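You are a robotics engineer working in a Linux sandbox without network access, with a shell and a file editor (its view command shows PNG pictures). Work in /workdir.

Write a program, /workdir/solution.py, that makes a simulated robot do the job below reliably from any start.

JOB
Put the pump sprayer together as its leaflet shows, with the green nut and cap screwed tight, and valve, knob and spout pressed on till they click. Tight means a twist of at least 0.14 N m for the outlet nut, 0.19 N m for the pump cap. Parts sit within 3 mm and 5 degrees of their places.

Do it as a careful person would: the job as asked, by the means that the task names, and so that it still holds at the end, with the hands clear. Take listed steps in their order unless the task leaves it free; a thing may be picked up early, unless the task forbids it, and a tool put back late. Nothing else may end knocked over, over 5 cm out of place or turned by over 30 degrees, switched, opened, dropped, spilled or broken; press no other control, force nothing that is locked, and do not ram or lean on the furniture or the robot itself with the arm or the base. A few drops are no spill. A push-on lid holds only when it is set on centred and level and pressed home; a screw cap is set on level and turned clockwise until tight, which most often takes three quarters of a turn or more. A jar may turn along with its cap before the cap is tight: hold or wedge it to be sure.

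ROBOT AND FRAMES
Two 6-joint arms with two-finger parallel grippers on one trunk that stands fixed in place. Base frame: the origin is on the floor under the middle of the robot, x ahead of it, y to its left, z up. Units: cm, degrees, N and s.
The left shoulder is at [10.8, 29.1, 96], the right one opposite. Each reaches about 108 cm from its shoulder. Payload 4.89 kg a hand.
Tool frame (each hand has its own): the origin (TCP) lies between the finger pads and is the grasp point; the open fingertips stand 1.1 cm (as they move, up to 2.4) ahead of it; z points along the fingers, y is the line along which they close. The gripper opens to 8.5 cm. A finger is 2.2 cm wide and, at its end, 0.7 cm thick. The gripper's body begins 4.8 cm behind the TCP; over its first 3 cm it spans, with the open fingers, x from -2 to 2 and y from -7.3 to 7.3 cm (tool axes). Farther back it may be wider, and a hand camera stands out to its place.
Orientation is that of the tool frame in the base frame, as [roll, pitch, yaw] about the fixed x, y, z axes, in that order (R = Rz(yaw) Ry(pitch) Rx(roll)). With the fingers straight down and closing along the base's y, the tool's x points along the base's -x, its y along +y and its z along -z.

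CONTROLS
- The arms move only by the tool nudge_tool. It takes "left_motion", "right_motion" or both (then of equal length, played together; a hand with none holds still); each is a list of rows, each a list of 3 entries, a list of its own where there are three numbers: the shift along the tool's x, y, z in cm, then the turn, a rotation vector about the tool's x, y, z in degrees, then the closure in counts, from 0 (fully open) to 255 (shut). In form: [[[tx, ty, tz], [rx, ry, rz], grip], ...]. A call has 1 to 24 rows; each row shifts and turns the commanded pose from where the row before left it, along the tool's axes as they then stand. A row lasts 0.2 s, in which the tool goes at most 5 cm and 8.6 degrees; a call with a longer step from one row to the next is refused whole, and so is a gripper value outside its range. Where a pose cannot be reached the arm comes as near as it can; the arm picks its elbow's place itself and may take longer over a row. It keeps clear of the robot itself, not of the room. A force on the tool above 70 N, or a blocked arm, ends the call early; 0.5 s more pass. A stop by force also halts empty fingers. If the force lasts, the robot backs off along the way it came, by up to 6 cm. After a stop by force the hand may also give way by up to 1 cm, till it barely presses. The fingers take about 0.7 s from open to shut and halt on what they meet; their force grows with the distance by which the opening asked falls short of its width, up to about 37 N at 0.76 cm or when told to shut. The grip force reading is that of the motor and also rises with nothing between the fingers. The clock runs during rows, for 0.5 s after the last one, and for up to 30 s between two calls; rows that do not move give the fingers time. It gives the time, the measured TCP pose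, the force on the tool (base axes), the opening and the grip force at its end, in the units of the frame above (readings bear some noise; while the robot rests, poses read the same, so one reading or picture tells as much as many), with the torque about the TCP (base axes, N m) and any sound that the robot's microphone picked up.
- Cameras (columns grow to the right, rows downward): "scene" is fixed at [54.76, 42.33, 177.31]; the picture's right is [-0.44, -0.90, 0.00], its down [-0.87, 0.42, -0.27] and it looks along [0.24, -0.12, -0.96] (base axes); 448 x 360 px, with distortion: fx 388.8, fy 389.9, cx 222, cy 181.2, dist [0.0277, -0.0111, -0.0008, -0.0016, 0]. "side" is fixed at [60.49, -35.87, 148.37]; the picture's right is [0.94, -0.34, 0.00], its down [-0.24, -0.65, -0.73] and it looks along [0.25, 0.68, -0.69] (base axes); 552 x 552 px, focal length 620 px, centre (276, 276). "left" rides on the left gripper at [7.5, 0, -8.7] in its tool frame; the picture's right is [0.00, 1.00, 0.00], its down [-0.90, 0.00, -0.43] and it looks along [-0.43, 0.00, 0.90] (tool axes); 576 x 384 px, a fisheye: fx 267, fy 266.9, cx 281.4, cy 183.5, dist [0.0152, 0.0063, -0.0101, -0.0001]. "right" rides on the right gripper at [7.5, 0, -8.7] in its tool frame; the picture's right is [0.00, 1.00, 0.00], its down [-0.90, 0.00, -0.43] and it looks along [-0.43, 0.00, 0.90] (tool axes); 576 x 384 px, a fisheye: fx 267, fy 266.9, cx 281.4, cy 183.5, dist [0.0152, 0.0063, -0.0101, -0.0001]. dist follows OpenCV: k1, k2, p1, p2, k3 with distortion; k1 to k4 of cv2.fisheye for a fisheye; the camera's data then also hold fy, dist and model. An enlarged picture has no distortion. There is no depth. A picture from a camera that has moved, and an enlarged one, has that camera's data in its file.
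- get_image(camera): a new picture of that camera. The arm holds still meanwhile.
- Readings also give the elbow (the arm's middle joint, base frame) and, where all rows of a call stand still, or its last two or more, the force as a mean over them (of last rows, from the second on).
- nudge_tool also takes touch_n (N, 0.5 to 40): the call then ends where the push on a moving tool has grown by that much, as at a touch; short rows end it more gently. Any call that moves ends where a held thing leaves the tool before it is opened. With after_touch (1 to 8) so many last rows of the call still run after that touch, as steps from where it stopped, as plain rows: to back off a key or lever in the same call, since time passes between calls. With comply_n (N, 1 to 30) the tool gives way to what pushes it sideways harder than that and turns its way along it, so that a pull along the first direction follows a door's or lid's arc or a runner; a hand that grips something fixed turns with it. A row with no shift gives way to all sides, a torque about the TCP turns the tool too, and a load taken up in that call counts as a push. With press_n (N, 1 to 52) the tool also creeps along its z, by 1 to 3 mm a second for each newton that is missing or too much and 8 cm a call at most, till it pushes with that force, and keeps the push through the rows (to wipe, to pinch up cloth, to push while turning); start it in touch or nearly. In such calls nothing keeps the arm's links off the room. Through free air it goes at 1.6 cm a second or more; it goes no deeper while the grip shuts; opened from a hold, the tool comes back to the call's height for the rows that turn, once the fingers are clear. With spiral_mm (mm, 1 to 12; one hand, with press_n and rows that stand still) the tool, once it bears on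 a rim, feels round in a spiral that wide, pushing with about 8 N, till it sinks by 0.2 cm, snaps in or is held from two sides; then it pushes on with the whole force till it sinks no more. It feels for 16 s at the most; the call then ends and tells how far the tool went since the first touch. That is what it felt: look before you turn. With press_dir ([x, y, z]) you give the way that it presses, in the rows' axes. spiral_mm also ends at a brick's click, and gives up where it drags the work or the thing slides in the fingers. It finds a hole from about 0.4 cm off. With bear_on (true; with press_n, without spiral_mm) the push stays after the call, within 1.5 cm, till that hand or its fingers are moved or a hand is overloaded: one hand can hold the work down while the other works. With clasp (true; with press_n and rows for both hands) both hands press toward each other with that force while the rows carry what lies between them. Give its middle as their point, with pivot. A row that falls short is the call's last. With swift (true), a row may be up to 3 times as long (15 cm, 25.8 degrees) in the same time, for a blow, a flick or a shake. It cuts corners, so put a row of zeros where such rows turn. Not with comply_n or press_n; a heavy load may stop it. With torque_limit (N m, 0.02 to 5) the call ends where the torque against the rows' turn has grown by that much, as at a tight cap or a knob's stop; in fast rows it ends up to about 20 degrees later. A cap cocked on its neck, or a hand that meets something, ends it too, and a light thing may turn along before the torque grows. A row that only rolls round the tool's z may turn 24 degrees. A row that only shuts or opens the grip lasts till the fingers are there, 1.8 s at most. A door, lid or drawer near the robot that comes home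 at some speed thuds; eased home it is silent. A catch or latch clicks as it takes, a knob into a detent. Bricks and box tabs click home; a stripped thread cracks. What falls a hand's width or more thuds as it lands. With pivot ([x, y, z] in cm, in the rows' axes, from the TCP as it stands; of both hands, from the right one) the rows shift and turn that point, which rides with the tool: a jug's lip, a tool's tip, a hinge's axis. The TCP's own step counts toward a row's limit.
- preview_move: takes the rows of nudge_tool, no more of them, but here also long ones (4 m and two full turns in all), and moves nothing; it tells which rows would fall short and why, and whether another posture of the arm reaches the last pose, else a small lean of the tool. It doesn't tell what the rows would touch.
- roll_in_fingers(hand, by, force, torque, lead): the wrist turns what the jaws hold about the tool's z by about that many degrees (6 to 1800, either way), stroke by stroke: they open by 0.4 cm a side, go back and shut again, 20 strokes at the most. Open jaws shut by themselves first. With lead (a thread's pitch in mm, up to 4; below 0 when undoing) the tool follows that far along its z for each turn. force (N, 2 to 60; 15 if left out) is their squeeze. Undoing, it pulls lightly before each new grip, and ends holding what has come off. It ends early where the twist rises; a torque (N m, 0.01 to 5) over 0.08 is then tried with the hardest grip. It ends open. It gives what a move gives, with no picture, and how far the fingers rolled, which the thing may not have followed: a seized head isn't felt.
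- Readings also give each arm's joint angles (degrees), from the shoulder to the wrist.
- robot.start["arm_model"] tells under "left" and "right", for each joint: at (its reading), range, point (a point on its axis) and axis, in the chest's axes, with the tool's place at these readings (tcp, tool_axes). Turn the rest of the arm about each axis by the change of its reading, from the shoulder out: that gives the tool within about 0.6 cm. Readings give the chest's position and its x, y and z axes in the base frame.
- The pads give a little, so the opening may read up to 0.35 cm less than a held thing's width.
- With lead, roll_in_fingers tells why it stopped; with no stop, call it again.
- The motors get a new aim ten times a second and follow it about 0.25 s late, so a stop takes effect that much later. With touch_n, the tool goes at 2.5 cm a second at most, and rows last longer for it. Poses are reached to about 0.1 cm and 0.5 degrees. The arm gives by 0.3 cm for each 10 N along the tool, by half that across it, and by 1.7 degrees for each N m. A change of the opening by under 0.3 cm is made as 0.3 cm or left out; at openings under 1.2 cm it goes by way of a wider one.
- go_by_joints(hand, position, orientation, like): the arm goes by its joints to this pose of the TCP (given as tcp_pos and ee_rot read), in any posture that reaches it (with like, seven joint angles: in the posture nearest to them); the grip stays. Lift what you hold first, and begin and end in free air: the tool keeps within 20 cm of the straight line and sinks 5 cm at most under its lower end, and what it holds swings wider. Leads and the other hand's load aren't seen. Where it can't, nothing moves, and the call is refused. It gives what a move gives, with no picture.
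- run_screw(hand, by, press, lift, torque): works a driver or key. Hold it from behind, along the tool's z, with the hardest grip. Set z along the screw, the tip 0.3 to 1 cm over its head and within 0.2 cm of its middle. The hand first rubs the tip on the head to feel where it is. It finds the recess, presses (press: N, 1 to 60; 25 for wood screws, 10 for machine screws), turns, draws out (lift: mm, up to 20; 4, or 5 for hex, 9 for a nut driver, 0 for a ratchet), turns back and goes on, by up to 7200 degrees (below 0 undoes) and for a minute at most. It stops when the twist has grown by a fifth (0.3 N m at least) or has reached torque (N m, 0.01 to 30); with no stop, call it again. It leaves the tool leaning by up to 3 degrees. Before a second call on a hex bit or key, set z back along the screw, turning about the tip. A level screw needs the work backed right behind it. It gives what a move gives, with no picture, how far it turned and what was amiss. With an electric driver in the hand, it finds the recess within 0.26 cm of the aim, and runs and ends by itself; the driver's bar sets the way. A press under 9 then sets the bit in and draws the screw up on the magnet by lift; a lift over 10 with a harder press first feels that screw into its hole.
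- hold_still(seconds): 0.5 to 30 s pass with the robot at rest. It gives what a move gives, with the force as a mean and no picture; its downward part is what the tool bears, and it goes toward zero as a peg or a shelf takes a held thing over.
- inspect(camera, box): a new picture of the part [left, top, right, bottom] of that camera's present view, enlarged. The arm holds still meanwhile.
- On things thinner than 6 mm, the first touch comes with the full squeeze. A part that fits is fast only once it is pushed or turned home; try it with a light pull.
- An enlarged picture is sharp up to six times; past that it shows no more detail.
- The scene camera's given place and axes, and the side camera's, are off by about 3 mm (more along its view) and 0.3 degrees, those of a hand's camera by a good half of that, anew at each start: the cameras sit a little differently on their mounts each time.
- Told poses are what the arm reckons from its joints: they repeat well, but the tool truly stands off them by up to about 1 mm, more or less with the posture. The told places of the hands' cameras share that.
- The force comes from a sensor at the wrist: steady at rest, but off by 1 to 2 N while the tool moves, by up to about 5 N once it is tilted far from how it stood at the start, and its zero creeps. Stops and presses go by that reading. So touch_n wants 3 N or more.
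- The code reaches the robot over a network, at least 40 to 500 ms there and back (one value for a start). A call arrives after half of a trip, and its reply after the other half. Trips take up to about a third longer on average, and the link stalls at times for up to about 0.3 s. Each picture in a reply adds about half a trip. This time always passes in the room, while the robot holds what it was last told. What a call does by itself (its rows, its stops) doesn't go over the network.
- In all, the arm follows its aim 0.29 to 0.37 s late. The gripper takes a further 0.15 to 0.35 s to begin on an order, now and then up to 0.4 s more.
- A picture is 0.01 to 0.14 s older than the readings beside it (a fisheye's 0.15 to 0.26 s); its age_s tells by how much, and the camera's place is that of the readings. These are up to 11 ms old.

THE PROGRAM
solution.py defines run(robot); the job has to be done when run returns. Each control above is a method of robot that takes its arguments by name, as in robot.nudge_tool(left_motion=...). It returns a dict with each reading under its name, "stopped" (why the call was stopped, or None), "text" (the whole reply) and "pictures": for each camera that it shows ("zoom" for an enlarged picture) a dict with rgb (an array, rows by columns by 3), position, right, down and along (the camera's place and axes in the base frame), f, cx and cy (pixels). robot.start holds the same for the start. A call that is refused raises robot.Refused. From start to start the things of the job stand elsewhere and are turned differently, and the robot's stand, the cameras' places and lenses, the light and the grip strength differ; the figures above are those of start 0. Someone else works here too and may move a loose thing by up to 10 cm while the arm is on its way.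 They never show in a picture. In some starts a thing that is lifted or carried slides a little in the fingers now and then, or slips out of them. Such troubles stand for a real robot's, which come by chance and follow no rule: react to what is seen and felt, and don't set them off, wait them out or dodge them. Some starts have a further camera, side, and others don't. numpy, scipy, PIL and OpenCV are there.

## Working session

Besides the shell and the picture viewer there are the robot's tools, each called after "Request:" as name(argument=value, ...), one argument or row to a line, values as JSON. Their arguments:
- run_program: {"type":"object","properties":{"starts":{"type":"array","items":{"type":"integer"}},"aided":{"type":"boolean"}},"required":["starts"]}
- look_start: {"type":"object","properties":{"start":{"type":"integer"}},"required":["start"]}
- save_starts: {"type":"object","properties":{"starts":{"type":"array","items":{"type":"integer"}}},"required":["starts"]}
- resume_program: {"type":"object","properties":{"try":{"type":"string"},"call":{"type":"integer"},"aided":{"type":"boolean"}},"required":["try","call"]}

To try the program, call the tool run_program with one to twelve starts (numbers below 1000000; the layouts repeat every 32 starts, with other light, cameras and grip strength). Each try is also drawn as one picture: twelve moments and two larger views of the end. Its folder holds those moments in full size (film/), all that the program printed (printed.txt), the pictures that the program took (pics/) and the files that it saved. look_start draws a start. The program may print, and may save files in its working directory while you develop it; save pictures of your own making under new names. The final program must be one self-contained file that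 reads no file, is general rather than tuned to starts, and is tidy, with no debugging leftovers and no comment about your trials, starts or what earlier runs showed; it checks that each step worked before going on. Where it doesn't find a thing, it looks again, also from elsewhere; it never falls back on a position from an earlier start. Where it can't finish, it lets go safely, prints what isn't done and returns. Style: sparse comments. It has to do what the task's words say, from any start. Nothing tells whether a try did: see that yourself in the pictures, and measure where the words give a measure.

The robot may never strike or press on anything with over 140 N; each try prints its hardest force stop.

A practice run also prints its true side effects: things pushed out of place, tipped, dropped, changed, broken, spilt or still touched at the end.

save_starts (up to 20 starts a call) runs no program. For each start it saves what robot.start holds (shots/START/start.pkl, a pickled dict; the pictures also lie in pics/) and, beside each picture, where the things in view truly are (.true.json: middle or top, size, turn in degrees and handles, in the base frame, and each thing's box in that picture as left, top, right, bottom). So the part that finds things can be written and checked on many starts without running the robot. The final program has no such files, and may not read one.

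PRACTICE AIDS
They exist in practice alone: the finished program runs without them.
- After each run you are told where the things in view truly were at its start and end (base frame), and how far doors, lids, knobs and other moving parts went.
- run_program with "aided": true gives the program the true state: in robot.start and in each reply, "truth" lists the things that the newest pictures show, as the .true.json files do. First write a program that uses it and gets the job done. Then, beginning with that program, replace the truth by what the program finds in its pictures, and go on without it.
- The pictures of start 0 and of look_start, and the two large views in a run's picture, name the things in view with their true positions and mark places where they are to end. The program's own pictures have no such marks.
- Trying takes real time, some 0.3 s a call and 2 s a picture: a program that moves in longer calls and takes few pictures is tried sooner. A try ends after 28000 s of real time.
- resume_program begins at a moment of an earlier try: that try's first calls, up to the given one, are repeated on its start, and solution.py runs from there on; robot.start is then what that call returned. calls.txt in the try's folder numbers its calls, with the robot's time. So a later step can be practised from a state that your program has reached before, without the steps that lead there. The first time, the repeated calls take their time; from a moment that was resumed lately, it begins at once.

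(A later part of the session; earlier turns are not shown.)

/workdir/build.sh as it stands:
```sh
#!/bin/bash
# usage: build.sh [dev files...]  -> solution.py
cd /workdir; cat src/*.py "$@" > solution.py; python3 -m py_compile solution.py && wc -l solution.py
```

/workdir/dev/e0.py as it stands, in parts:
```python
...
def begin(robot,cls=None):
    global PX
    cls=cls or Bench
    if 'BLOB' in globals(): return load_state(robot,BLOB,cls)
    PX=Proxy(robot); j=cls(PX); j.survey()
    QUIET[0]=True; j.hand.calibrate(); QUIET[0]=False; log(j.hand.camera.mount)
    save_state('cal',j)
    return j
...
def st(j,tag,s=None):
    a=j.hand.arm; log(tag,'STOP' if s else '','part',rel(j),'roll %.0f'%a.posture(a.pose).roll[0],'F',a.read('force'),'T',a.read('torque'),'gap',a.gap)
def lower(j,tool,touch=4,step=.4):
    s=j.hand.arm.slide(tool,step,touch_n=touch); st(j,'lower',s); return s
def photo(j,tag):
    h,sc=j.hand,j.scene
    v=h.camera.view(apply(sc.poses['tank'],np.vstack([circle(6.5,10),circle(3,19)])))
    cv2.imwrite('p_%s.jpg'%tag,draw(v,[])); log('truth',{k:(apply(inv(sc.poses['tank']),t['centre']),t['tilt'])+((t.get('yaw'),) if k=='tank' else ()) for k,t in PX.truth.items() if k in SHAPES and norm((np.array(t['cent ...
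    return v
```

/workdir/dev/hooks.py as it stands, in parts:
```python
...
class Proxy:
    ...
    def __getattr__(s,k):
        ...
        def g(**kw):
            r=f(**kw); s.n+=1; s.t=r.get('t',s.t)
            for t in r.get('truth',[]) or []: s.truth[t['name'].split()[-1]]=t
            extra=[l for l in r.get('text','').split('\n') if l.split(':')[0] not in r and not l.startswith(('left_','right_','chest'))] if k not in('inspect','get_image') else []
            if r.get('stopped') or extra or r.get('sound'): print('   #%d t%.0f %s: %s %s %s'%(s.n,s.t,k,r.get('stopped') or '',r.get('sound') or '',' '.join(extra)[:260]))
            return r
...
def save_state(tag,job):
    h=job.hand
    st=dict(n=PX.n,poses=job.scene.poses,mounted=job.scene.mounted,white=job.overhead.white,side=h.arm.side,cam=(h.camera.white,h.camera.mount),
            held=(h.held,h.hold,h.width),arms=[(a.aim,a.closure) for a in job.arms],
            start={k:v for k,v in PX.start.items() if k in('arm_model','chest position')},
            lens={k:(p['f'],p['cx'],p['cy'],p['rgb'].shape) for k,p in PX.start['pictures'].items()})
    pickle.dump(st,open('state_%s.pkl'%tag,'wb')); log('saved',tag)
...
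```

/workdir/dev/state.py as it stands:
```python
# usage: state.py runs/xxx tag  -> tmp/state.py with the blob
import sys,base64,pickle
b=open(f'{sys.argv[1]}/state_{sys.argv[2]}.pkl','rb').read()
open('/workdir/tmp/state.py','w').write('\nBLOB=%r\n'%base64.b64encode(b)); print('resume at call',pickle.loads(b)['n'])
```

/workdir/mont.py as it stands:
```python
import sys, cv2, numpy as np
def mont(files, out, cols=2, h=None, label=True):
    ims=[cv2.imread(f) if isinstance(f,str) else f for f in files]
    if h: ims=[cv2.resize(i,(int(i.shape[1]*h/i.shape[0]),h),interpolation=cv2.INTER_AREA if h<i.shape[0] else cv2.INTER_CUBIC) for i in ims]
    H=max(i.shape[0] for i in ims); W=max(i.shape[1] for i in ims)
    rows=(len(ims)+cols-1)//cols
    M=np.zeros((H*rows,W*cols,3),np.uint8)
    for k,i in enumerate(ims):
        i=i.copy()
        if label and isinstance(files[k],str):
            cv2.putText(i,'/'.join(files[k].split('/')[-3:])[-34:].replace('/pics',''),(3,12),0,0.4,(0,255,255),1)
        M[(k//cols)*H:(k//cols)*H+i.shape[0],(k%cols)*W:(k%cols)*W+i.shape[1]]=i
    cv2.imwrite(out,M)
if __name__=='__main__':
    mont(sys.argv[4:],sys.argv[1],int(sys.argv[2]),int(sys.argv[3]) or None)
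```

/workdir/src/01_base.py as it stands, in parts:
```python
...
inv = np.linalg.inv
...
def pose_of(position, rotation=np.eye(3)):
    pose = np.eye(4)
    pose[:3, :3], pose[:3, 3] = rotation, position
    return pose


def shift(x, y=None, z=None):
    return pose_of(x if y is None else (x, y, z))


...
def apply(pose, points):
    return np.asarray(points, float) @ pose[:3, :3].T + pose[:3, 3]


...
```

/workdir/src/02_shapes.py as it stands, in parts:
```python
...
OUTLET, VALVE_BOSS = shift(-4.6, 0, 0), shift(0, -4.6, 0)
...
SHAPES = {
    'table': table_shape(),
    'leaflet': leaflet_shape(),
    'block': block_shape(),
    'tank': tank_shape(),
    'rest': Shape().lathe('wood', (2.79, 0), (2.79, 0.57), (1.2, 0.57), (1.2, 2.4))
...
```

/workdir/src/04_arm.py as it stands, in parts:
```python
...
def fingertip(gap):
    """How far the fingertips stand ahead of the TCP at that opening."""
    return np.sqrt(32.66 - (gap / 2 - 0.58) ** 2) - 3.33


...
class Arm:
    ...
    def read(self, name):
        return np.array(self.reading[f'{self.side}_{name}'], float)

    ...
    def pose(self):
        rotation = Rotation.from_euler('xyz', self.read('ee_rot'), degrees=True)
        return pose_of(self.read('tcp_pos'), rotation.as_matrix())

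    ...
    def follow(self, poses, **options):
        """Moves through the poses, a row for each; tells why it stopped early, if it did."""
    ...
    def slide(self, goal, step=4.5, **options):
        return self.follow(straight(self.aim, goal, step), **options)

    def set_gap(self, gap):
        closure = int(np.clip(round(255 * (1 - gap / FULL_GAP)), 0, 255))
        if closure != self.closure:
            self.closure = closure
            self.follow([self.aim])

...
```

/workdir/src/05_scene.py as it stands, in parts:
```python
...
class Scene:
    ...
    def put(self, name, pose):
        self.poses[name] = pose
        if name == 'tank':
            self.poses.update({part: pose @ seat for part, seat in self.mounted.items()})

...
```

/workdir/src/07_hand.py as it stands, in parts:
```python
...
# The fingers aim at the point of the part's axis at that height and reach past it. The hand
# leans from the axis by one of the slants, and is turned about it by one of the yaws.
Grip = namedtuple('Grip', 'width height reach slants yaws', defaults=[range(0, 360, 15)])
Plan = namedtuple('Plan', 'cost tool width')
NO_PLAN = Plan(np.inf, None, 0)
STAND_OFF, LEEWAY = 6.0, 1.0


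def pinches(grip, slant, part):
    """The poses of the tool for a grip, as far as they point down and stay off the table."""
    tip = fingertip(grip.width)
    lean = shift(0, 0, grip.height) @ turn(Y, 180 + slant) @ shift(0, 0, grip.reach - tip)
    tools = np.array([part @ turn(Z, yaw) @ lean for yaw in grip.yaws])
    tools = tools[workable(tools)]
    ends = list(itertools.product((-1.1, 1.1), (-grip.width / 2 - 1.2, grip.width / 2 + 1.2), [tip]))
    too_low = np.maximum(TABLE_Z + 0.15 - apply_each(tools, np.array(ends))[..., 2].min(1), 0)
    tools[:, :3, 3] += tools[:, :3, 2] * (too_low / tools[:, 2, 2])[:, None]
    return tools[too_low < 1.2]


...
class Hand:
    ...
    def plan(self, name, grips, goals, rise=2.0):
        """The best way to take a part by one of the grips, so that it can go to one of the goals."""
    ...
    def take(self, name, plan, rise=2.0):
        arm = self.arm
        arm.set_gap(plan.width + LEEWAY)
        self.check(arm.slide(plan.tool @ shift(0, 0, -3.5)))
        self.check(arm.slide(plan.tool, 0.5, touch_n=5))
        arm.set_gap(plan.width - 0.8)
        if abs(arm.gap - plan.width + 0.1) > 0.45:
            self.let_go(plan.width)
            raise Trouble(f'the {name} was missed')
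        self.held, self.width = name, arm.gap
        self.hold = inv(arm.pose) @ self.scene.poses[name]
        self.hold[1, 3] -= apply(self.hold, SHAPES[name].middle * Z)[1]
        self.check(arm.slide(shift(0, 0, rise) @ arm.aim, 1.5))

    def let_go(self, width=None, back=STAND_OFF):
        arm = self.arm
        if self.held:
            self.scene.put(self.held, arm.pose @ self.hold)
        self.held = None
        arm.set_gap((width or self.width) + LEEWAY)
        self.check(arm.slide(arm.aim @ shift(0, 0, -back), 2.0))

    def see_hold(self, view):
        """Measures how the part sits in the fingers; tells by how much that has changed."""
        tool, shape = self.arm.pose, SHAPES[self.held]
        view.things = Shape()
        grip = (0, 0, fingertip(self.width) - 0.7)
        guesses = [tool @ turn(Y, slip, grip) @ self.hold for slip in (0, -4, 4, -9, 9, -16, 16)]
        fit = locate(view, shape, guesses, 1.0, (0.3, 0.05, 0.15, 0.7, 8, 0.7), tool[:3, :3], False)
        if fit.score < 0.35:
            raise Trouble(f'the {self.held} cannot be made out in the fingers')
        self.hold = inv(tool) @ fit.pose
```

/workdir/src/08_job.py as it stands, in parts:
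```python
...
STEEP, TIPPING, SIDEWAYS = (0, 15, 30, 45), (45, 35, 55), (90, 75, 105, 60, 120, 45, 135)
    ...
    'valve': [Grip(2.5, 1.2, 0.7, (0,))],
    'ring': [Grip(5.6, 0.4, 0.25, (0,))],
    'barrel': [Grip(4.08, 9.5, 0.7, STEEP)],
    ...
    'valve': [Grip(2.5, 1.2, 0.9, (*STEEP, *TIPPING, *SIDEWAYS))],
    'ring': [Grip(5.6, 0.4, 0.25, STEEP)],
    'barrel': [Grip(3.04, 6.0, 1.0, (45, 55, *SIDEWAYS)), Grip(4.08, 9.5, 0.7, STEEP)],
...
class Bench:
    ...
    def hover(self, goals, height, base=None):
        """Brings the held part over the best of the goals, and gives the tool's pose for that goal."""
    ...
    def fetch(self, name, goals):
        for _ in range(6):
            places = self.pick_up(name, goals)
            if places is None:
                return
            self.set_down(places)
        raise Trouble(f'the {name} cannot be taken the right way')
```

Request:
resume_program(
  try="016_start8",
  call=98,
  aided=true,
)

```text
start 8: the program ran to its end; ended at 231 s after 37 calls; force stops 0; side effects: none; picture: runs/017_start8/film.png
truly, at the start (base frame, cm): sprayer tank middle [83.3, 43.7, 78.5], turned -21.0 degrees; suction tube middle [70.1, 58.2, 79.1], turned -79.0 degrees; sealing ring middle [79.8, 8.7, 72.4], turned -6.0 degrees; pump barrel middle [64.9, 44.3, 76.9], turned -150.0 degrees; pump plunger middle [76.4, 59.5, 80.0], turned -79.0 degrees; outlet nut middle [62.8, 11.7, 73.4], turned -7.0 degrees; safety valve middle [85.6, 26.4, 73.2], turned 175.0 degrees; pump cap middle [64.5, 29.8, 73.5], turned 96.0 degrees; pump knob middle [76.9, 16.4, 73.5], turned 87.0 degrees; spray spout middle [62.5, 19.7, 72.9], turned 50.0 degrees; parts block middle [76.2, 59.5, 75.7], turned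 -79.0 degrees
truly, at the end (base frame, cm): sprayer tank middle [83.5, 44.1, 78.5], turned -18.0 degrees; suction tube middle [76.3, 46.4, 79.1], turned -25.0 degrees; sealing ring middle [79.8, 8.7, 72.4], turned -6.0 degrees; pump barrel middle [64.9, 44.3, 76.9], turned -150.0 degrees; pump plunger middle [76.4, 59.5, 80.0], turned -79.0 degrees; outlet nut middle [76.3, 46.5, 84.7], turned 94.0 degrees; safety valve middle [79.2, 40.7, 84.4], turned -103.0 degrees; pump cap middle [64.5, 29.8, 73.5], turned 96.0 degrees; pump knob middle [76.9, 16.4, 73.5], turned 87.0 degrees; spray spout middle [62.5, 19.7, 72.9], turned 50.0 degrees; spout rest middle [72.2, 29.3, 73.2], turned -90.0 degrees; parts block middle [76.2, 59.5, 75.7], turned -79.0 degrees; sprayer leaflet middle [112.4, 31.9, 85.3], turned -86.0 degrees
#100 t177   fit v100_01_tank 0.83 d [0.06 0.02 0.  ] r [-0.04 -0.1   0.32]
#100 t177 plan valve 5.56 up tilt 38 roll 8 cpu 0.4
#103 t183   fit v103_02_valve 0.85 d [-0.18  0.04 -0.03] r [ 0.    0.09 -0.55]
#103 t183 plan valve 4.45 up tilt 38 roll 9 cpu 0.4
#107 t190 took valve 2.5 2.5 41.0 [ 0.4 -0.3  1.9]
#110 t195   fit v110_03_valve 0.94 d [ 0.05 -0.    0.03] r [-0.22 -0.54 -0.3 ]
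   #112 t199 nudge_tool: stopped in row 7 (left hand): the force on the tool changed by as much as was asked; the commanded pose now lies on the row's line, as far along as the tool got  
#114 t201 plan valve 1.9 mount tilt 0 roll 44 cpu 0.1
#117 t205   fit v117_04_valve 0.92 d [ 0.11 -0.12  0.  ] r [ 0.05 -0.17  2.19]
#117 t205 plan valve 1.26 mount tilt 0 roll 50 cpu 0.1
#121 t212 took valve 2.5 2.5 41.3 [ 0.4 -0.1  0. ]
#124 t216   fit v124_05_valve 0.85 d [ 0.07  0.01 -0.09] r [ 0.01 -0.32 -0.01]
#124 t216   fit v124_06_tank 0.77 d [-0.    0.01 -0.  ] r [-0.   -0.    0.43]
#125 t217 saved valvehover
   #126 t220 nudge_tool: stopped in row 8 (left hand): the force on the tool changed by as much as was asked; the commanded pose now lies on the row's line, as far along as the tool got  
#126 t220 lower STOP part [-0.03 -4.53 10.93] roll 88 F [0.  0.7 1.4] T [-0.13  0.01  0.04] gap 2.5
#127 t221 press 8  part [-0.01 -4.52 10.91] roll 88 F [-1.2  0.8  6.8] T [-0.12 -0.03  0.04] gap 2.5
#128 t223 press 14  part [ 0.02 -4.52 10.9 ] roll 88 F [-2.8  0.5 13. ] T [-0.1   0.02  0.06] gap 2.5
#129 t225 press 20  part [ 0.03 -4.53 10.88] roll 88 F [-4.8  0.5 20.3] T [-0.12  0.07  0.04] gap 2.5
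#130 t226 press 26  part [-0.   -4.56 10.76] roll 88 F [-5.4  0.2 24.8] T [-0.11  0.23  0.09] gap 2.5
t_ee_rot: [-179.9, 0.0, -170.4]
right_force: [0.1, 0.3, -0.2]
right_torque: [-0.05, 0.02, 0.02]
right_finger_gap: 8.5
right_grip_force: 0.1
right_joint angles: [9.6, -33.0, 0.0, 116.4, 83.3, 90.1, 0.0]
right_elbow: [-17.01, -45.24, 131.6]
left joints allow a turn about the tool's z of: [80.0, -260.0]
chest position: [0.01, -0.0, 96.0]
chest axes: [[1.0, 0.0, 0.0], [0.0, 1.0, 0.0], [0.0, 0.0, 1.0]]
#135 t231 truth {'tank': (array([ 2.98, -0.11,  6.5 ]), 0, -18.0), 'tube': (array([-4.57, -0.13,  7.11]), 0), 'nut': (array([-4.59, -0.04, 12.71]), 0), 'valve': (array([-0.05, -4.67, 12.4 ]), 0)}
#135 t231 saved valve
```

```bash
cd /workdir; cat > dev/e1.py <<'E'

def push(j,forces):
    a=j.hand.arm
    for f in forces:
        s=a.follow([a.aim]*5,press_n=f); st(j,'press %d'%f,s)
        new=[k for k in a.reading if k not in KEYS]
        if new: print({k:a.reading[k] for k in new})
        if 'click' in a.reading['text']: print('CLICK',[l for l in a.reading['text'].split('\n') if 'click' in l])
    a.slide(a.pose)
def done(j,name,seat):
    j.hand.let_go(); j.scene.mounted[name]=seat; j.scene.put('tank',j.scene.poses['tank']); photo(j,name); save_state(name,j)
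def run(robot):
    global KEYS
    j=begin(robot,Job); h,sc=j.hand,j.scene; a=h.arm; KEYS=set(a.reading); print(KEYS)
    lower(j,shift(0,0,-3.1)@a.aim)
    push(j,(18,22,26))
    h.let_go(back=4); a.set_gap(0); top=sc.poses['tank']@VALVE_BOSS@shift(0,0,10.8+3.2+fingertip(0))
    tool=pose_of(top[:3,3],a.aim[:3,:3]); a.slide(shift(0,0,1)@tool); lower(j,shift(0,0,-.5)@tool)
    for f in (20,30,40): push(j,(f,)); print(a.pose[2,3]-tool[2,3])
    a.slide(shift(0,0,5)@a.aim); a.set_gap(4); photo(j,'valve')
E
python3 dev/state.py runs/017_start8 valvehover; ./build.sh dev/hooks.py tmp/state.py dev/e0.py dev/e1.py; grep -n -i "click\|sound\|heard" runs/017_start8/calls.txt | head
```

```text
resume at call 125
1542 solution.py
```

Request:
resume_program(
  try="017_start8",
  call=125,
  aided=true,
)

```text
start 8: the program ran to its end; ended at 243 s after 20 calls; force stops 0; side effects: none; picture: runs/018_start8/film.png
truly, at the start (base frame, cm): sprayer tank middle [83.3, 43.7, 78.5], turned -21.0 degrees; suction tube middle [70.1, 58.2, 79.1], turned -79.0 degrees; sealing ring middle [79.8, 8.7, 72.4], turned -6.0 degrees; pump barrel middle [64.9, 44.3, 76.9], turned -150.0 degrees; pump plunger middle [76.4, 59.5, 80.0], turned -79.0 degrees; outlet nut middle [62.8, 11.7, 73.4], turned -7.0 degrees; safety valve middle [85.6, 26.4, 73.2], turned 175.0 degrees; pump cap middle [64.5, 29.8, 73.5], turned 96.0 degrees; pump knob middle [76.9, 16.4, 73.5], turned 87.0 degrees; spray spout middle [62.5, 19.7, 72.9], turned 50.0 degrees; parts block middle [76.2, 59.5, 75.7], turned -79.0 degrees
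truly, at the end (base frame, cm): sprayer tank middle [83.6, 44.1, 78.5], turned -18.0 degrees; suction tube middle [76.3, 46.4, 79.1], turned -25.0 degrees; sealing ring middle [79.8, 8.7, 72.4], turned -6.0 degrees; pump barrel middle [64.9, 44.3, 76.9], turned -150.0 degrees; pump plunger middle [76.4, 59.5, 80.0], turned -79.0 degrees; outlet nut middle [76.3, 46.5, 84.7], turned 94.0 degrees; safety valve middle [79.2, 40.7, 84.4], turned -103.0 degrees; pump cap middle [64.5, 29.8, 73.5], turned 96.0 degrees; pump knob middle [76.9, 16.4, 73.5], turned 87.0 degrees; spray spout middle [62.5, 19.7, 72.9], turned 50.0 degrees; spout rest middle [72.2, 29.3, 73.2], turned -90.0 degrees; parts block middle [76.2, 59.5, 75.7], turned -79.0 degrees; sprayer leaflet middle [112.4, 31.9, 85.3], turned -86.0 degrees
{'right_elbow', 'left_joint angles', 't', 'right_force', 'right_finger_gap', 'left_ee_rot', 'pictures', 'right_ee_rot', 'truth', 'chest axes', 'arm_model', 'left_tcp_pos', 'left_elbow', 'right_torque', 'stopped', "left joints allow a turn about the tool's z of", 'text', 'left_force', 'left_finger_gap', 'right_tcp_pos', 'right_grip_force', 'left_torque', 'right_joint angles', 'chest position', 'left_grip_force'}
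   #126 t220 nudge_tool: stopped in row 8 (left hand): the force on the tool changed by as much as was asked; the commanded pose now lies on the row's line, as far along as the tool got  
#126 t220 lower STOP part [-0.03 -4.54 10.94] roll 88 F [0.  0.7 1.4] T [-0.13  0.01  0.04] gap 2.5
#127 t221 press 18  part [ 0.02 -4.53 10.9 ] roll 88 F [-3.5  0.5 16.4] T [-0.12  0.02  0.04] gap 2.5
{'left_mean force': [-2.88, 0.37, 14.52], 'right_mean force': [-0.15, 0.55, -0.39]}
#128 t223 press 22  part [ 0.04 -4.54 10.89] roll 88 F [-5.2  0.3 22.2] T [-0.1   0.12  0.05] gap 2.5
{'left_mean force': [-4.94, 0.29, 21.21], 'right_mean force': [-0.13, 0.5, -0.37]}
#129 t225 press 26  part [ 0.02 -4.56 10.75] roll 88 F [-5.6  0.1 24.6] T [-0.08  0.19  0.07] gap 2.5
{'left_mean force': [-5.79, -0.06, 24.26], 'right_mean force': [-0.17, 0.53, -0.38], 'heard': 'snap'}
   #135 t232 nudge_tool: stopped in row 4 (left hand): the force on the tool changed by as much as was asked; the commanded pose now lies on the row's line, as far along as the tool got  
#135 t232 lower STOP part [-0.02 -4.57 13.71] roll 88 F [ 0.  -0.2  1.4] T [0.01 0.02 0.04] gap 0.0
#136 t234 press 20  part [-0.01 -4.57 13.69] roll 88 F [-4.2 -2.3 20.3] T [-0.07  0.16  0.05] gap 0.0
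{'left_mean force': [-3.5, -1.67, 16.47], 'right_mean force': [-0.21, 0.29, -0.16]}
0.01891022600675285
#138 t236 press 30  part [-0.01 -4.57 13.68] roll 88 F [-7.  -0.3 29.7] T [-0.06  0.18  0.04] gap 0.0
{'left_mean force': [-5.26, -0.73, 22.48], 'right_mean force': [-0.25, 0.11, -0.17]}
0.008910226006747735
#140 t239 press 40  part [ 0.03 -4.55 13.67] roll 88 F [-9.3 -0.2 40. ] T [-0.09  0.27  0.02] gap 0.0
{'left_mean force': [-6.75, -0.19, 29.17], 'right_mean force': [-0.07, -0.19, -0.08]}
0.008910226006747735
#145 t243 truth {'tank': (array([ 3.08, -0.08,  6.5 ]), 0, -18.0), 'nut': (array([-4.59, -0.04, 12.71]), 0), 'valve': (array([-0.05, -4.67, 12.4 ]), 0), 'tube': (array([-4.57, -0.13,  7.11]), 0)}
```

```bash
cd /workdir; python3 - <<'E'
p='dev/hooks.py'; s=open(p).read()
s=s.replace("r.get('sound')","r.get('heard')").replace("r.get('stopped') or '',","(r.get('stopped') or '').split('; the commanded')[0].replace('the force on the tool changed by as much as was asked','touch').replace('stopped in ',''),")
open(p,'w').write(s)
p='src/07_hand.py'; s=open(p).read()
s=s.replace("arm.set_gap(plan.width - 0.8)","arm.set_gap(plan.width - SQUEEZE.get(name, 0.8))").replace("STAND_OFF, LEEWAY = 6.0, 1.0\n","STAND_OFF, LEEWAY = 6.0, 1.0\nSQUEEZE = {'ring': 0.15}\n")
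open(p,'w').write(s)
E
cat > dev/e1.py <<'E'

def done(j,name,seat):
    j.hand.let_go(); j.scene.mounted[name]=seat; j.scene.put('tank',j.scene.poses['tank']); photo(j,name); save_state(name,j)
def run(robot):
    j=begin(robot,Job); h,sc=j.hand,j.scene; a=h.arm
    G=lambda seat:(sc.poses['tank']@seat)[None]
    sc.mounted['valve']=VALVE_BOSS@shift(0,0,10.8); sc.put('tank',sc.poses['tank'])
    seat=shift(0,0,11.6)
    j.fetch('ring',G(seat))
    tool=j.hover(G(seat),3,'tank'); save_state('ringhover',j); lower(j,tool,3,.3); photo(j,'ringon'); done(j,'ring',shift(0,0,10.4))
    seat=shift(0,0,4.3)
    j.fetch('barrel',G(seat))
    tool=j.hover(G(seat),10.5,'tank'); lower(j,shift(0,0,-.6)@tool); done(j,'barrel',shift(0,0,4))
    seat=shift(0,0,4.6)
    j.fetch('plunger',G(seat))
    tool=j.hover(G(seat),10.8,'tank'); lower(j,shift(0,0,-.6)@tool); done(j,'plunger',shift(0,0,4.3))
E
python3 dev/state.py runs/017_start8 valve; ./build.sh dev/hooks.py tmp/state.py dev/e0.py dev/e1.py
```

```text
resume at call 135
1539 solution.py
```

Request:
resume_program(
  try="017_start8",
  call=135,
  aided=true,
)

```text
start 8: the program crashed; ended at 247 s after 11 calls; force stops 0; side effects: none; picture: runs/019_start8/film.png
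truly, at the start (base frame, cm): sprayer tank middle [83.3, 43.7, 78.5], turned -21.0 degrees; suction tube middle [70.1, 58.2, 79.1], turned -79.0 degrees; sealing ring middle [79.8, 8.7, 72.4], turned -6.0 degrees; pump barrel middle [64.9, 44.3, 76.9], turned -150.0 degrees; pump plunger middle [76.4, 59.5, 80.0], turned -79.0 degrees; outlet nut middle [62.8, 11.7, 73.4], turned -7.0 degrees; safety valve middle [85.6, 26.4, 73.2], turned 175.0 degrees; pump cap middle [64.5, 29.8, 73.5], turned 96.0 degrees; pump knob middle [76.9, 16.4, 73.5], turned 87.0 degrees; spray spout middle [62.5, 19.7, 72.9], turned 50.0 degrees; parts block middle [76.2, 59.5, 75.7], turned -79.0 degrees
truly, at the end (base frame, cm): sprayer tank middle [83.5, 44.1, 78.5], turned -18.0 degrees; suction tube middle [76.3, 46.4, 79.1], turned -25.0 degrees; sealing ring middle [79.8, 8.7, 72.4], turned -6.0 degrees; pump barrel middle [64.9, 44.3, 76.9], turned -150.0 degrees; pump plunger middle [76.4, 59.5, 80.0], turned -79.0 degrees; outlet nut middle [76.3, 46.5, 84.7], turned 94.0 degrees; safety valve middle [79.2, 40.7, 84.4], turned -103.0 degrees; pump cap middle [64.5, 29.8, 73.5], turned 96.0 degrees; pump knob middle [76.9, 16.4, 73.5], turned 87.0 degrees; spray spout middle [62.5, 19.7, 72.9], turned 50.0 degrees; parts block middle [76.2, 59.5, 75.7], turned -79.0 degrees; spout rest middle [72.2, 29.3, 73.2], turned -90.0 degrees; sprayer leaflet middle [112.4, 31.9, 85.3], turned -86.0 degrees
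#135 t0 plan ring 1.55 mount tilt 0 roll 76 cpu 0.1
#139 t236   fit v139_01_ring 0.68 d [-0.27  0.11  0.02] r [-0.11  0.04 -0.65]
#139 t236 plan ring 1.47 mount tilt 0 roll 78 cpu 0.1
#143 t242 took ring 5.5 5.6 0.1 [ 0.6  1.  -0.1]
#146 t247   fit v146_02_ring 0.01 d [-0.56 -0.81 -0.27] r [-0.   -0.25 -0.  ]
Traceback (most recent call last):
  File "solution.py", line 1533, in run
    tool=j.hover(G(seat),3,'tank'); save_state('ringhover',j); lower(j,tool,3,.3); photo(j,'ringon'); done(j,'ring',shift(0,0,10.4))
  File "solution.py", line 1365, in hover
    hand.see_hold(view)
    ~~~~~~~~~~~~~^^^^^^
  File "solution.py", line 1177, in see_hold
    raise Trouble(f'the {self.held} cannot be made out in the fingers')
<run_path>.Trouble: the ring cannot be made out in the fingers
```

```bash
cd /workdir/runs/019_start8; python3 ../../mont.py ../../tmp/m.png 2 500 v139*.jpg v146*.jpg
```

```text
(no output)
```

View /workdir/tmp/m.png

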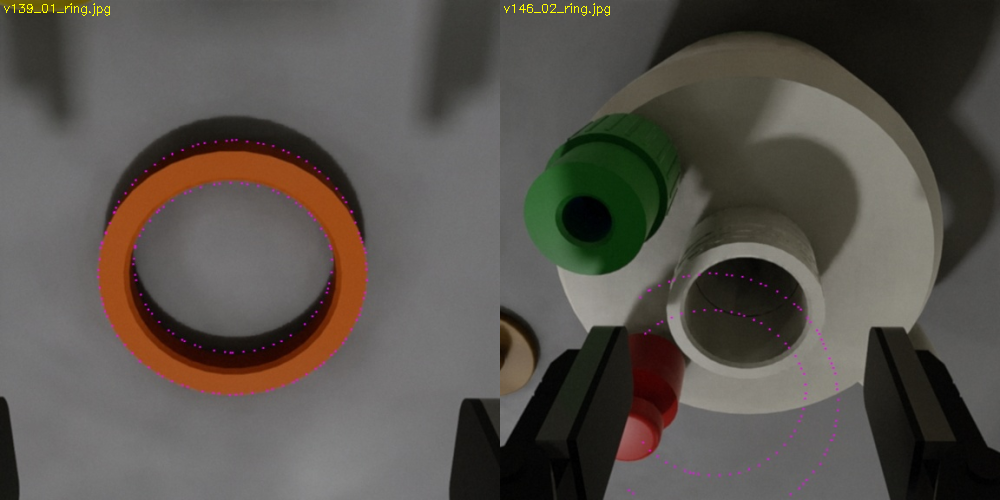

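```bash
cd /workdir; cat > solution.py <<'E'
import numpy as np, cv2
def run(robot):
    def go(dz,gap,tag=None):
        g=int(round(255*(1-gap/8.5)))
        r=robot.nudge_tool(left_motion=[[[0,0,dz],[0,0,0],g]])
        r=robot.hold_still(seconds=.5)
        print(dz,gap,r['left_tcp_pos'][2],r['left_finger_gap'],r['left_grip_force'],r['left_force'])
        if tag:
            p=robot.inspect(camera='left',box=[181,100,381,300]); cv2.imwrite(tag+'.jpg',p['pictures']['zoom']['rgb'][...,::-1]); print([(t['centre'],t['size']) for t in p['truth'] if 'ring' in t['name']])
    go(0,6.6,'a'); go(0,5.3,'b'); go(-1.5,5.3,'c'); go(1.5,5.3); go(0,5.0,'d'); go(0,4.6,'e'); go(-1.5,4.6,'f')
E
```

```text
(no output)
```

Request:
resume_program(
  try="019_start8",
  call=141,
  aided=true,
)

```text
start 8: the program ran to its end; ended at 256 s after 20 calls; force stops 0; side effects: none; picture: runs/020_start8/film.png
truly, at the start (base frame, cm): sprayer tank middle [83.3, 43.7, 78.5], turned -21.0 degrees; suction tube middle [70.1, 58.2, 79.1], turned -79.0 degrees; sealing ring middle [79.8, 8.7, 72.4], turned -6.0 degrees; pump barrel middle [64.9, 44.3, 76.9], turned -150.0 degrees; pump plunger middle [76.4, 59.5, 80.0], turned -79.0 degrees; outlet nut middle [62.8, 11.7, 73.4], turned -7.0 degrees; safety valve middle [85.6, 26.4, 73.2], turned 175.0 degrees; pump cap middle [64.5, 29.8, 73.5], turned 96.0 degrees; pump knob middle [76.9, 16.4, 73.5], turned 87.0 degrees; spray spout middle [62.5, 19.7, 72.9], turned 50.0 degrees; parts block middle [76.2, 59.5, 75.7], turned -79.0 degrees
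truly, at the end (base frame, cm): sprayer tank middle [83.5, 44.1, 78.5], turned -18.0 degrees; suction tube middle [76.3, 46.4, 79.1], turned -25.0 degrees; sealing ring middle [79.7, 8.7, 72.4], turned -6.0 degrees; pump barrel middle [64.9, 44.3, 76.9], turned -150.0 degrees; pump plunger middle [76.4, 59.5, 80.0], turned -79.0 degrees; outlet nut middle [76.3, 46.5, 84.7], turned 94.0 degrees; safety valve middle [79.2, 40.7, 84.4], turned -103.0 degrees; pump cap middle [64.5, 29.8, 73.5], turned 96.0 degrees; pump knob middle [76.9, 16.4, 73.5], turned 87.0 degrees; spray spout middle [62.5, 19.7, 72.9], turned 50.0 degrees; spout rest middle [72.2, 29.3, 73.2], turned -90.0 degrees; blue tape gun middle [111.6, -13.2, 74.9], turned -170.0 degrees; sprayer leaflet middle [112.4, 31.9, 85.3], turned -86.0 degrees
0 6.6 74.08 6.55 0.0 [0.0, 0.3, 1.3]
[([79.8, 8.7, 72.4], [5.6, 5.6, 0.8])]
0 5.3 74.09 5.26 0.5 [-0.2, 0.5, 1.2]
[([79.8, 8.7, 72.4], [5.6, 5.6, 0.8])]
-1.5 5.3 75.57 5.26 0.0 [0.1, 0.5, 0.2]
[([79.7, 8.7, 72.4], [5.6, 5.6, 0.8])]
1.5 5.3 74.73 5.38 4.4 [-2.0, 1.5, 14.2]
0 5.0 74.85 4.88 4.0 [-1.6, 1.2, 16.6]
[([79.7, 8.7, 72.4], [5.6, 5.6, 0.8])]
0 4.6 74.9 4.64 6.5 [0.1, -0.7, 16.7]
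[([79.7, 8.7, 72.4], [5.6, 5.6, 0.8])]
-1.5 4.6 75.55 4.49 0.0 [0.2, 1.0, 0.1]
[([79.7, 8.7, 72.4], [5.6, 5.6, 0.8])]
```

```bash
cd /workdir/runs/020_start8; python3 ../../mont.py ../../tmp/m.png 3 420 a.jpg b.jpg c.jpg d.jpg e.jpg f.jpg
```

```text
(no output)
```

View /workdir/tmp/m.png

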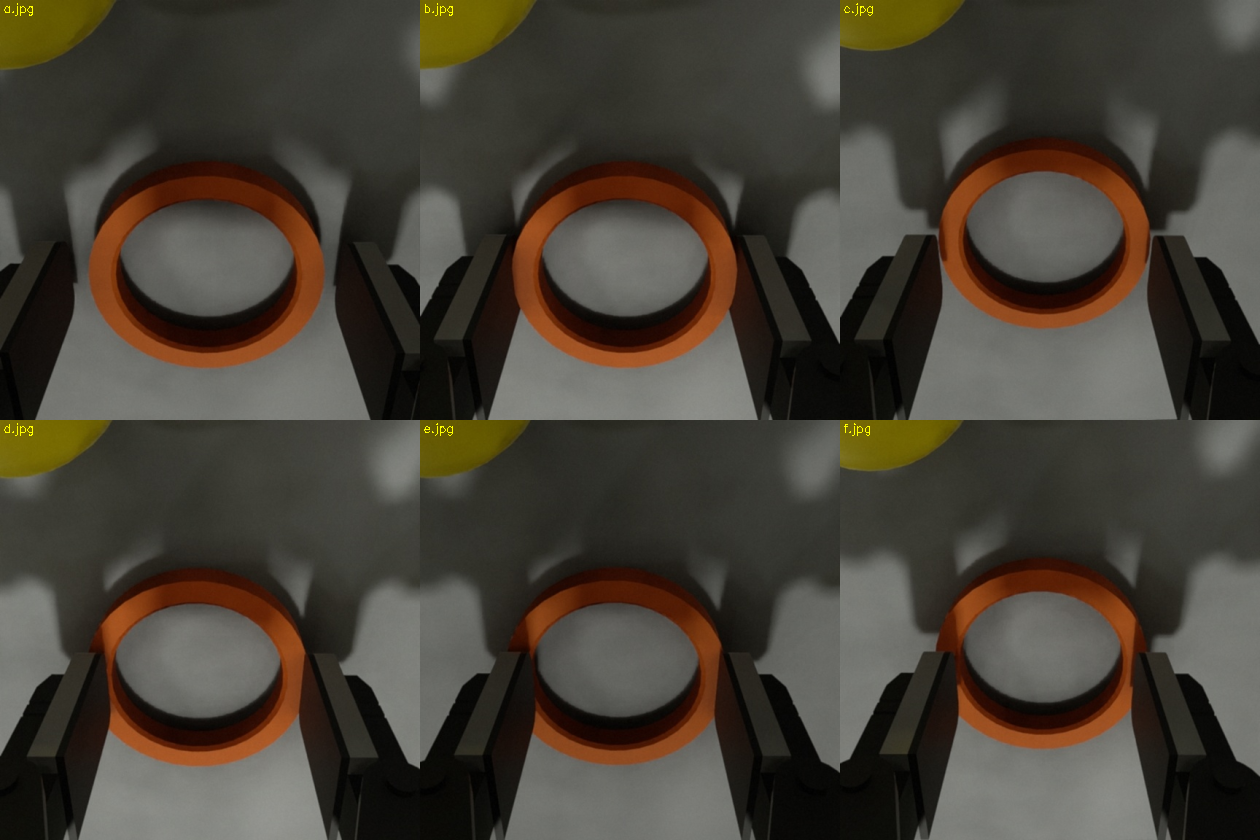

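```bash
cd /workdir; python3 - <<'E'
p='src/07_hand.py'; s=open(p).read()
s=s.replace("arm.set_gap(plan.width - SQUEEZE.get(name, 0.8))","arm.set_gap(plan.width - 0.8)").replace("SQUEEZE = {'ring': 0.15}\n","")
s=s.replace("""# leans from the axis by one of the slants, and is turned about it by one of the yaws.
Grip = namedtuple('Grip', 'width height reach slants yaws', defaults=[range(0, 360, 15)])""","""# leans from the axis by one of the slants, is turned about it by one of the yaws, and may
# stand aside from it to pinch a wall.
Grip = namedtuple('Grip', 'width height reach slants yaws aside', defaults=[range(0, 360, 15), 0])""")
s=s.replace("shift(0, 0, grip.reach - tip)","shift(0, grip.aside, grip.reach - tip)")
s=s.replace("""        self.hold[1, 3] -= apply(self.hold, SHAPES[name].middle * Z)[1]
""","""        self.hold[1, 3] = (inv(plan.tool) @ self.scene.poses[name])[1, 3]
""").replace("(0.3, 0.05, 0.15, 0.7, 8, 0.7)","(0.3, 0.1, 0.15, 0.7, 8, 0.7)")
open(p,'w').write(s)
p='src/08_job.py'; s=open(p).read()
s=s.replace("'ring': [Grip(5.6, 0.4, 0.25, (0,))],","'ring': [Grip(0.9, 0.6, 0.27, (0,), aside=2.33)],")
open(p,'w').write(s)
E
./build.sh dev/hooks.py tmp/state.py dev/e0.py dev/e1.py
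```

```text
1539 solution.py
```

Request:
resume_program(
  try="017_start8",
  call=135,
  aided=true,
)

```text
start 8: the program crashed; ended at 247 s after 9 calls; force stops 0; side effects: none; picture: runs/021_start8/film.png
truly, at the start (base frame, cm): sprayer tank middle [83.3, 43.7, 78.5], turned -21.0 degrees; suction tube middle [70.1, 58.2, 79.1], turned -79.0 degrees; sealing ring middle [79.8, 8.7, 72.4], turned -6.0 degrees; pump barrel middle [64.9, 44.3, 76.9], turned -150.0 degrees; pump plunger middle [76.4, 59.5, 80.0], turned -79.0 degrees; outlet nut middle [62.8, 11.7, 73.4], turned -7.0 degrees; safety valve middle [85.6, 26.4, 73.2], turned 175.0 degrees; pump cap middle [64.5, 29.8, 73.5], turned 96.0 degrees; pump knob middle [76.9, 16.4, 73.5], turned 87.0 degrees; spray spout middle [62.5, 19.7, 72.9], turned 50.0 degrees; parts block middle [76.2, 59.5, 75.7], turned -79.0 degrees
truly, at the end (base frame, cm): sprayer tank middle [83.5, 44.1, 78.5], turned -18.0 degrees; suction tube middle [76.3, 46.4, 79.1], turned -25.0 degrees; sealing ring middle [79.7, 8.8, 72.4], turned -7.0 degrees; pump barrel middle [64.9, 44.3, 76.9], turned -150.0 degrees; pump plunger middle [76.4, 59.5, 80.0], turned -79.0 degrees; outlet nut middle [76.3, 46.5, 84.7], turned 94.0 degrees; safety valve middle [79.2, 40.7, 84.4], turned -103.0 degrees; pump cap middle [64.5, 29.8, 73.5], turned 96.0 degrees; pump knob middle [76.9, 16.4, 73.5], turned 87.0 degrees; spray spout middle [62.5, 19.7, 72.9], turned 50.0 degrees; spout rest middle [72.2, 29.3, 73.2], turned -90.0 degrees; blue tape gun middle [111.6, -13.2, 74.9], turned -170.0 degrees; sprayer leaflet middle [112.4, 31.9, 85.3], turned -86.0 degrees
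#135 t0 plan ring 0.75 up tilt 0 roll 76 cpu 0.6
#139 t238   fit v139_01_ring 0.70 d [-0.27  0.11  0.01] r [-0.11 -0.   -1.52]
#139 t238 plan ring 0.23 up tilt 0 roll 71 cpu 0.5
Traceback (most recent call last):
  File "solution.py", line 1532, in run
    j.fetch('ring',G(seat))
    ~~~~~~~^^^^^^^^^^^^^^^^
  File "solution.py", line 1387, in fetch
    places = self.pick_up(name, goals)
  File "solution.py", line 1343, in pick_up
    hand.take(name, plan, self.rise(name))
    ~~~~~~~~~^^^^^^^^^^^^^^^^^^^^^^^^^^^^^
  File "solution.py", line 1499, in take
    tk(s,name,plan,rise); log('took',name,s.arm.gap,plan.width,s.arm.read('grip_force'),s.arm.read('force'))
    ~~^^^^^^^^^^^^^^^^^^
  File "solution.py", line 1155, in take
    raise Trouble(f'the {name} was missed')
<run_path>.Trouble: the ring was missed
```

```bash
cd /workdir; cat > solution.py <<'E'
import numpy as np, cv2
def run(robot):
    def go(dz,gap,tag=None):
        g=int(round(255*(1-gap/8.5)))
        r=robot.nudge_tool(left_motion=[[[0,0,dz],[0,0,0],g]])
        r=robot.hold_still(seconds=.5)
        print(dz,gap,r['left_tcp_pos'][2],r['left_finger_gap'],r['left_grip_force'],r['left_force'],r['stopped'])
        if tag:
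            p=robot.inspect(camera='left',box=[181,100,381,300]); cv2.imwrite(tag+'.jpg',p['pictures']['zoom']['rgb'][...,::-1]); print([(t['centre'],t['size']) for t in p['truth'] if 'ring' in t['name']])
    go(0,4.8); go(0,4.4); go(0,4.0,'a'); go(-1.5,4.0,'b'); go(0,3.2); go(0,2,'c')
E
```

```text
(no output)
```

Request:
resume_program(
  try="021_start8",
  call=141,
  aided=true,
)

```text
start 8: the program ran to its end; ended at 258 s after 15 calls; force stops 0; side effects: none; picture: runs/022_start8/film.png
truly, at the start (base frame, cm): sprayer tank middle [83.3, 43.7, 78.5], turned -21.0 degrees; suction tube middle [70.1, 58.2, 79.1], turned -79.0 degrees; sealing ring middle [79.8, 8.7, 72.4], turned -6.0 degrees; pump barrel middle [64.9, 44.3, 76.9], turned -150.0 degrees; pump plunger middle [76.4, 59.5, 80.0], turned -79.0 degrees; outlet nut middle [62.8, 11.7, 73.4], turned -7.0 degrees; safety valve middle [85.6, 26.4, 73.2], turned 175.0 degrees; pump cap middle [64.5, 29.8, 73.5], turned 96.0 degrees; pump knob middle [76.9, 16.4, 73.5], turned 87.0 degrees; spray spout middle [62.5, 19.7, 72.9], turned 50.0 degrees; parts block middle [76.2, 59.5, 75.7], turned -79.0 degrees
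truly, at the end (base frame, cm): sprayer tank middle [83.5, 44.1, 78.5], turned -18.0 degrees; suction tube middle [76.3, 46.4, 79.1], turned -25.0 degrees; sealing ring middle [79.8, 8.7, 72.4], turned -9.0 degrees; pump barrel middle [64.9, 44.3, 76.9], turned -150.0 degrees; pump plunger middle [76.4, 59.5, 80.0], turned -79.0 degrees; outlet nut middle [76.3, 46.5, 84.7], turned 94.0 degrees; safety valve middle [79.2, 40.7, 84.4], turned -103.0 degrees; pump cap middle [64.5, 29.8, 73.5], turned 96.0 degrees; pump knob middle [76.9, 16.4, 73.5], turned 87.0 degrees; spray spout middle [62.5, 19.7, 72.9], turned 50.0 degrees; spout rest middle [72.2, 29.3, 73.2], turned -90.0 degrees; blue tape gun middle [111.6, -13.2, 74.9], turned -170.0 degrees; sprayer leaflet middle [112.4, 31.9, 85.3], turned -86.0 degrees
0 4.8 74.11 4.84 1.4 [0.1, 0.0, 0.8] None
0 4.4 74.18 4.25 1.5 [-1.4, 1.1, 3.6] None
0 4.0 74.21 4.02 2.3 [0.3, 0.7, 3.5] None
[([79.8, 8.8, 72.4], [5.6, 5.6, 0.8])]
-1.5 4.0 75.52 4.02 1.8 [-0.2, 0.3, 0.2] None
[([79.8, 8.7, 73.6], [5.6, 5.6, 0.8])]
0 3.2 75.52 3.28 0.1 [0.0, 0.2, 0.2] None
0 2 75.52 1.95 0.0 [-0.1, 0.3, 0.3] None
[([79.8, 8.7, 72.4], [5.6, 5.6, 0.8])]
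```

```bash
cd /workdir/runs/022_start8; python3 ../../mont.py ../../tmp/m.png 3 360 a.jpg b.jpg c.jpg
```

```text
(no output)
```

View /workdir/tmp/m.png

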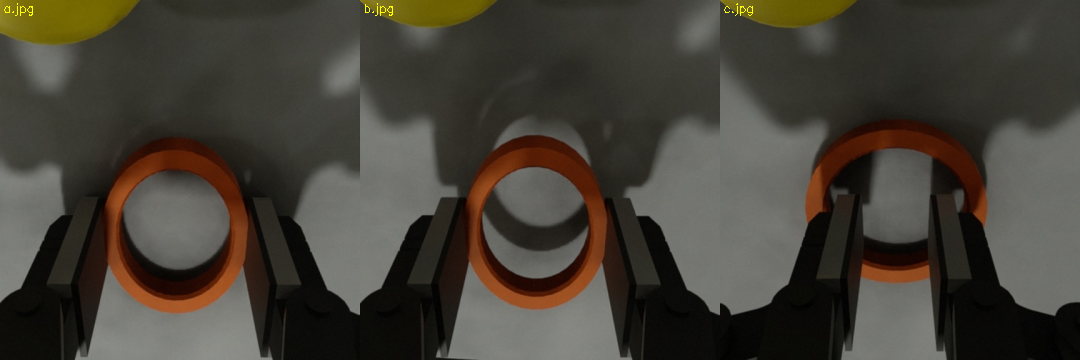

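```bash
cd /workdir; python3 - <<'E'
p='src/08_job.py'; s=open(p).read()
s=s.replace("'ring': [Grip(5.6, 0.4, 0.25, STEEP)],","'ring': [Grip(0.9, 0.6, 0.4, (0,), aside=2.33), Grip(0.8, 1.7, 1.1, (15, 30, 45, 55), aside=2.4)],")
open(p,'w').write(s)
p='dev/e1.py'; s=open(p).read()
s=s.replace("seat=shift(0,0,11.6)","seat=shift(0,0,12.9)").replace("G(seat),3,'tank'); save_state('ringhover',j); lower(j,tool,3,.3)","G(seat),2,'tank'); save_state('ringhover',j); lower(j,shift(0,0,-.5)@tool,3,.3)")
open(p,'w').write(s)
E
./build.sh dev/hooks.py tmp/state.py dev/e0.py dev/e1.py
```

```text
1539 solution.py
```

Request:
resume_program(
  try="017_start8",
  call=135,
  aided=true,
)

```text
start 8: the program ran to its end; ended at 310 s after 57 calls; force stops 0; side effects: none; picture: runs/023_start8/film.png
truly, at the start (base frame, cm): sprayer tank middle [83.3, 43.7, 78.5], turned -21.0 degrees; suction tube middle [70.1, 58.2, 79.1], turned -79.0 degrees; sealing ring middle [79.8, 8.7, 72.4], turned -6.0 degrees; pump barrel middle [64.9, 44.3, 76.9], turned -150.0 degrees; pump plunger middle [76.4, 59.5, 80.0], turned -79.0 degrees; outlet nut middle [62.8, 11.7, 73.4], turned -7.0 degrees; safety valve middle [85.6, 26.4, 73.2], turned 175.0 degrees; pump cap middle [64.5, 29.8, 73.5], turned 96.0 degrees; pump knob middle [76.9, 16.4, 73.5], turned 87.0 degrees; spray spout middle [62.5, 19.7, 72.9], turned 50.0 degrees; parts block middle [76.2, 59.5, 75.7], turned -79.0 degrees
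truly, at the end (base frame, cm): sprayer tank middle [83.7, 44.1, 78.5], turned -18.0 degrees; suction tube middle [76.4, 46.5, 79.1], turned -25.0 degrees; sealing ring middle [80.8, 45.1, 82.8], turned 27.0 degrees; pump barrel middle [80.8, 45.1, 80.9], turned -148.0 degrees; pump plunger middle [68.7, 34.4, 72.9], turned -63.0 degrees; outlet nut middle [76.5, 46.5, 84.7], turned 94.0 degrees; safety valve middle [79.4, 40.7, 84.4], turned -103.0 degrees; pump cap middle [65.2, 28.5, 73.5], turned 102.0 degrees; pump knob middle [76.9, 16.4, 73.5], turned 87.0 degrees; spray spout middle [62.5, 19.7, 72.9], turned 50.0 degrees; parts block middle [76.2, 59.5, 75.7], turned -79.0 degrees; spout rest middle [72.2, 29.3, 73.2], turned -90.0 degrees; sprayer leaflet middle [112.4, 31.9, 85.3], turned -86.0 degrees
_tank 0.77 d [ 0.04  0.05 -0.  ] r [-0.   -0.   -0.28]
#150 t251 saved ringhover
   #151 t254 nudge_tool: row 9 (left hand): touch  
#151 t254 lower STOP part [ 0.05 -0.03 12.73] roll 61 F [0.2 0.5 1.6] T [-0.07  0.05  0.03] gap 0.82
#153 t255 truth {'tank': (array([ 2.97, -0.16,  6.5 ]), 0, -18.0), 'tube': (array([-4.59, -0.23,  7.11]), 0), 'ring': (array([ 0.04, -0.18, 13.11]), 3), 'nut': (array([-4.61, -0.13, 12.71]), 0), 'valve': (array([-0.05, -4.74, 12.4 ]), 0)}
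#157 t259 truth {'tank': (array([ 2.97, -0.16,  6.5 ]), 0, -18.0), 'tube': (array([-4.59, -0.23,  7.11]), 0), 'ring': (array([ 0.  , -0.09, 10.81]), 0), 'nut': (array([-4.61, -0.13, 12.71]), 0), 'valve': (array([-0.05, -4.74, 12.4 ]), 0)}
#157 t259 saved ring
#157 t259 plan barrel 1.53 mount tilt 0 roll 60 cpu 0.4
#161 t264   fit v161_05_barrel 0.61 d [-0.09 -0.03  0.01] r [-0.07 -0.09  1.8 ]
#161 t264 plan barrel 1.47 mount tilt 0 roll 65 cpu 0.4
#165 t271 took barrel 4.02 4.08 40.3 [ 0.6 -0.3  0. ]
#168 t275   fit v168_06_barrel 0.73 d [-0.03 -0.03 -0.04] r [ 0.13 -0.93 -0.  ]
#168 t275   fit v168_07_tank 0.82 d [ 0.04 -0.02  0.  ] r [ 0.    0.   -0.02]
   #171 t284 nudge_tool: row 4 (left hand): touch  
#171 t284 lower STOP part [0.09 0.03 4.29] roll 61 F [-0.2  0.   0.7] T [-0.03  0.01  0.03] gap 4.02
#175 t288 truth {'tank': (array([ 3.11, -0.1 ,  6.5 ]), 0, -19.0), 'tube': (array([-4.57, -0.1 ,  7.11]), 0), 'ring': (array([ 0.02,  0.04, 10.8 ]), 0), 'barrel': (array([ 0.18, -0.12,  8.9 ]), 0), 'nut': (array([-4.56, -0.1 , 12.71]), 0), 'valve': (array([ 0.01, -4.7 , 12.4 ]), 0)}
#175 t288 saved barrel
#175 t288 plan plunger 1.73 mount tilt 30 roll 77 cpu 0.3
#179 t293   fit v179_08_plunger 0.84 d [-0.18 -0.08  0.  ] r [ 0.03  0.02 -0.46]
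#179 t293 plan plunger 1.43 mount tilt 30 roll 69 cpu 0.2
#183 t300 took plunger 1.21 1.2 30.8 [ 2.2  1.2 -1.8]
#186 t303   fit v186_09_plunger 0.61 d [ 0.07 -0.08  0.01] r [ 0.   -0.51  0.  ]
#186 t303   fit v186_10_tank 0.64 d [ 0.06  0.02 -0.  ] r [-0.   -0.    0.02]
   #188 t306 nudge_tool: row 6 (left hand): touch  
#188 t306 lower STOP part [ 0.11  0.11 13.89] roll 65 F [1.5 1.8 0.4] T [-0.14  0.21  0.16] gap 1.21
   #189 t308 nudge_tool:  thud 
#192 t310 truth {'tank': (array([ 3.06, -0.13,  6.5 ]), 0, -18.0), 'tube': (array([-4.62, -0.13,  7.11]), 0), 'ring': (array([-0.  , -0.09, 10.8 ]), 0), 'barrel': (array([-0.  , -0.09,  8.9 ]), 0), 'nut': (array([-4.52, -0.1 , 12.71]), 0), 'valve': (array([ 0.05, -4.7 , 12.4 ]), 0)}
#192 t310 saved plunger
```

```bash
cd /workdir/runs/023_start8; head -12 printed.txt; python3 ../../mont.py ../../tmp/m.png 3 450 v14[6-9]*ring.jpg p_ring.jpg v161*.jpg v168_06*.jpg v186_09*.jpg p_plunger.jpg
```

```text
#135 t0 plan ring 2.3 mount tilt 0 roll 76 cpu 0.1
#139 t236   fit v139_01_ring 0.68 d [-0.26  0.12  0.01] r [-0.05  0.03  2.47]
#139 t236 plan ring 2.24 mount tilt 0 roll 67 cpu 0.1
#142 t239   fit v142_02_ring 0.71 d [0.01 0.02 0.  ] r [-0.06 -0.   -0.28]
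#142 t239 plan ring 2.21 mount tilt 0 roll 68 cpu 0.1
#146 t245 took ring 0.82 0.9 41.7 [ 0.5  0.4 -0.4]
#149 t250   fit v149_03_ring 0.78 d [-0.    0.02  0.02] r [-0.01  0.89  0.01]
#149 t250   fit v149_04_tank 0.77 d [ 0.04  0.05 -0.  ] r [-0.   -0.   -0.28]
#150 t251 saved ringhover
   #151 t254 nudge_tool: row 9 (left hand): touch  
#151 t254 lower STOP part [ 0.05 -0.03 12.73] roll 61 F [0.2 0.5 1.6] T [-0.07  0.05  0.03] gap 0.82
#153 t255 truth {'tank': (array([ 2.97, -0.16,  6.5 ]), 0, -18.0), 'tube': (array([-4.59, -0.23,  7.11]), 0), 'ring': (array([ 0.04, -0.18, 13.11]), 3), 'nut': (array([-4.61, -0.13, 12.71]), 0), 'valve': (array([-0.05, -4.74, 12.4 ]), 0)}
```

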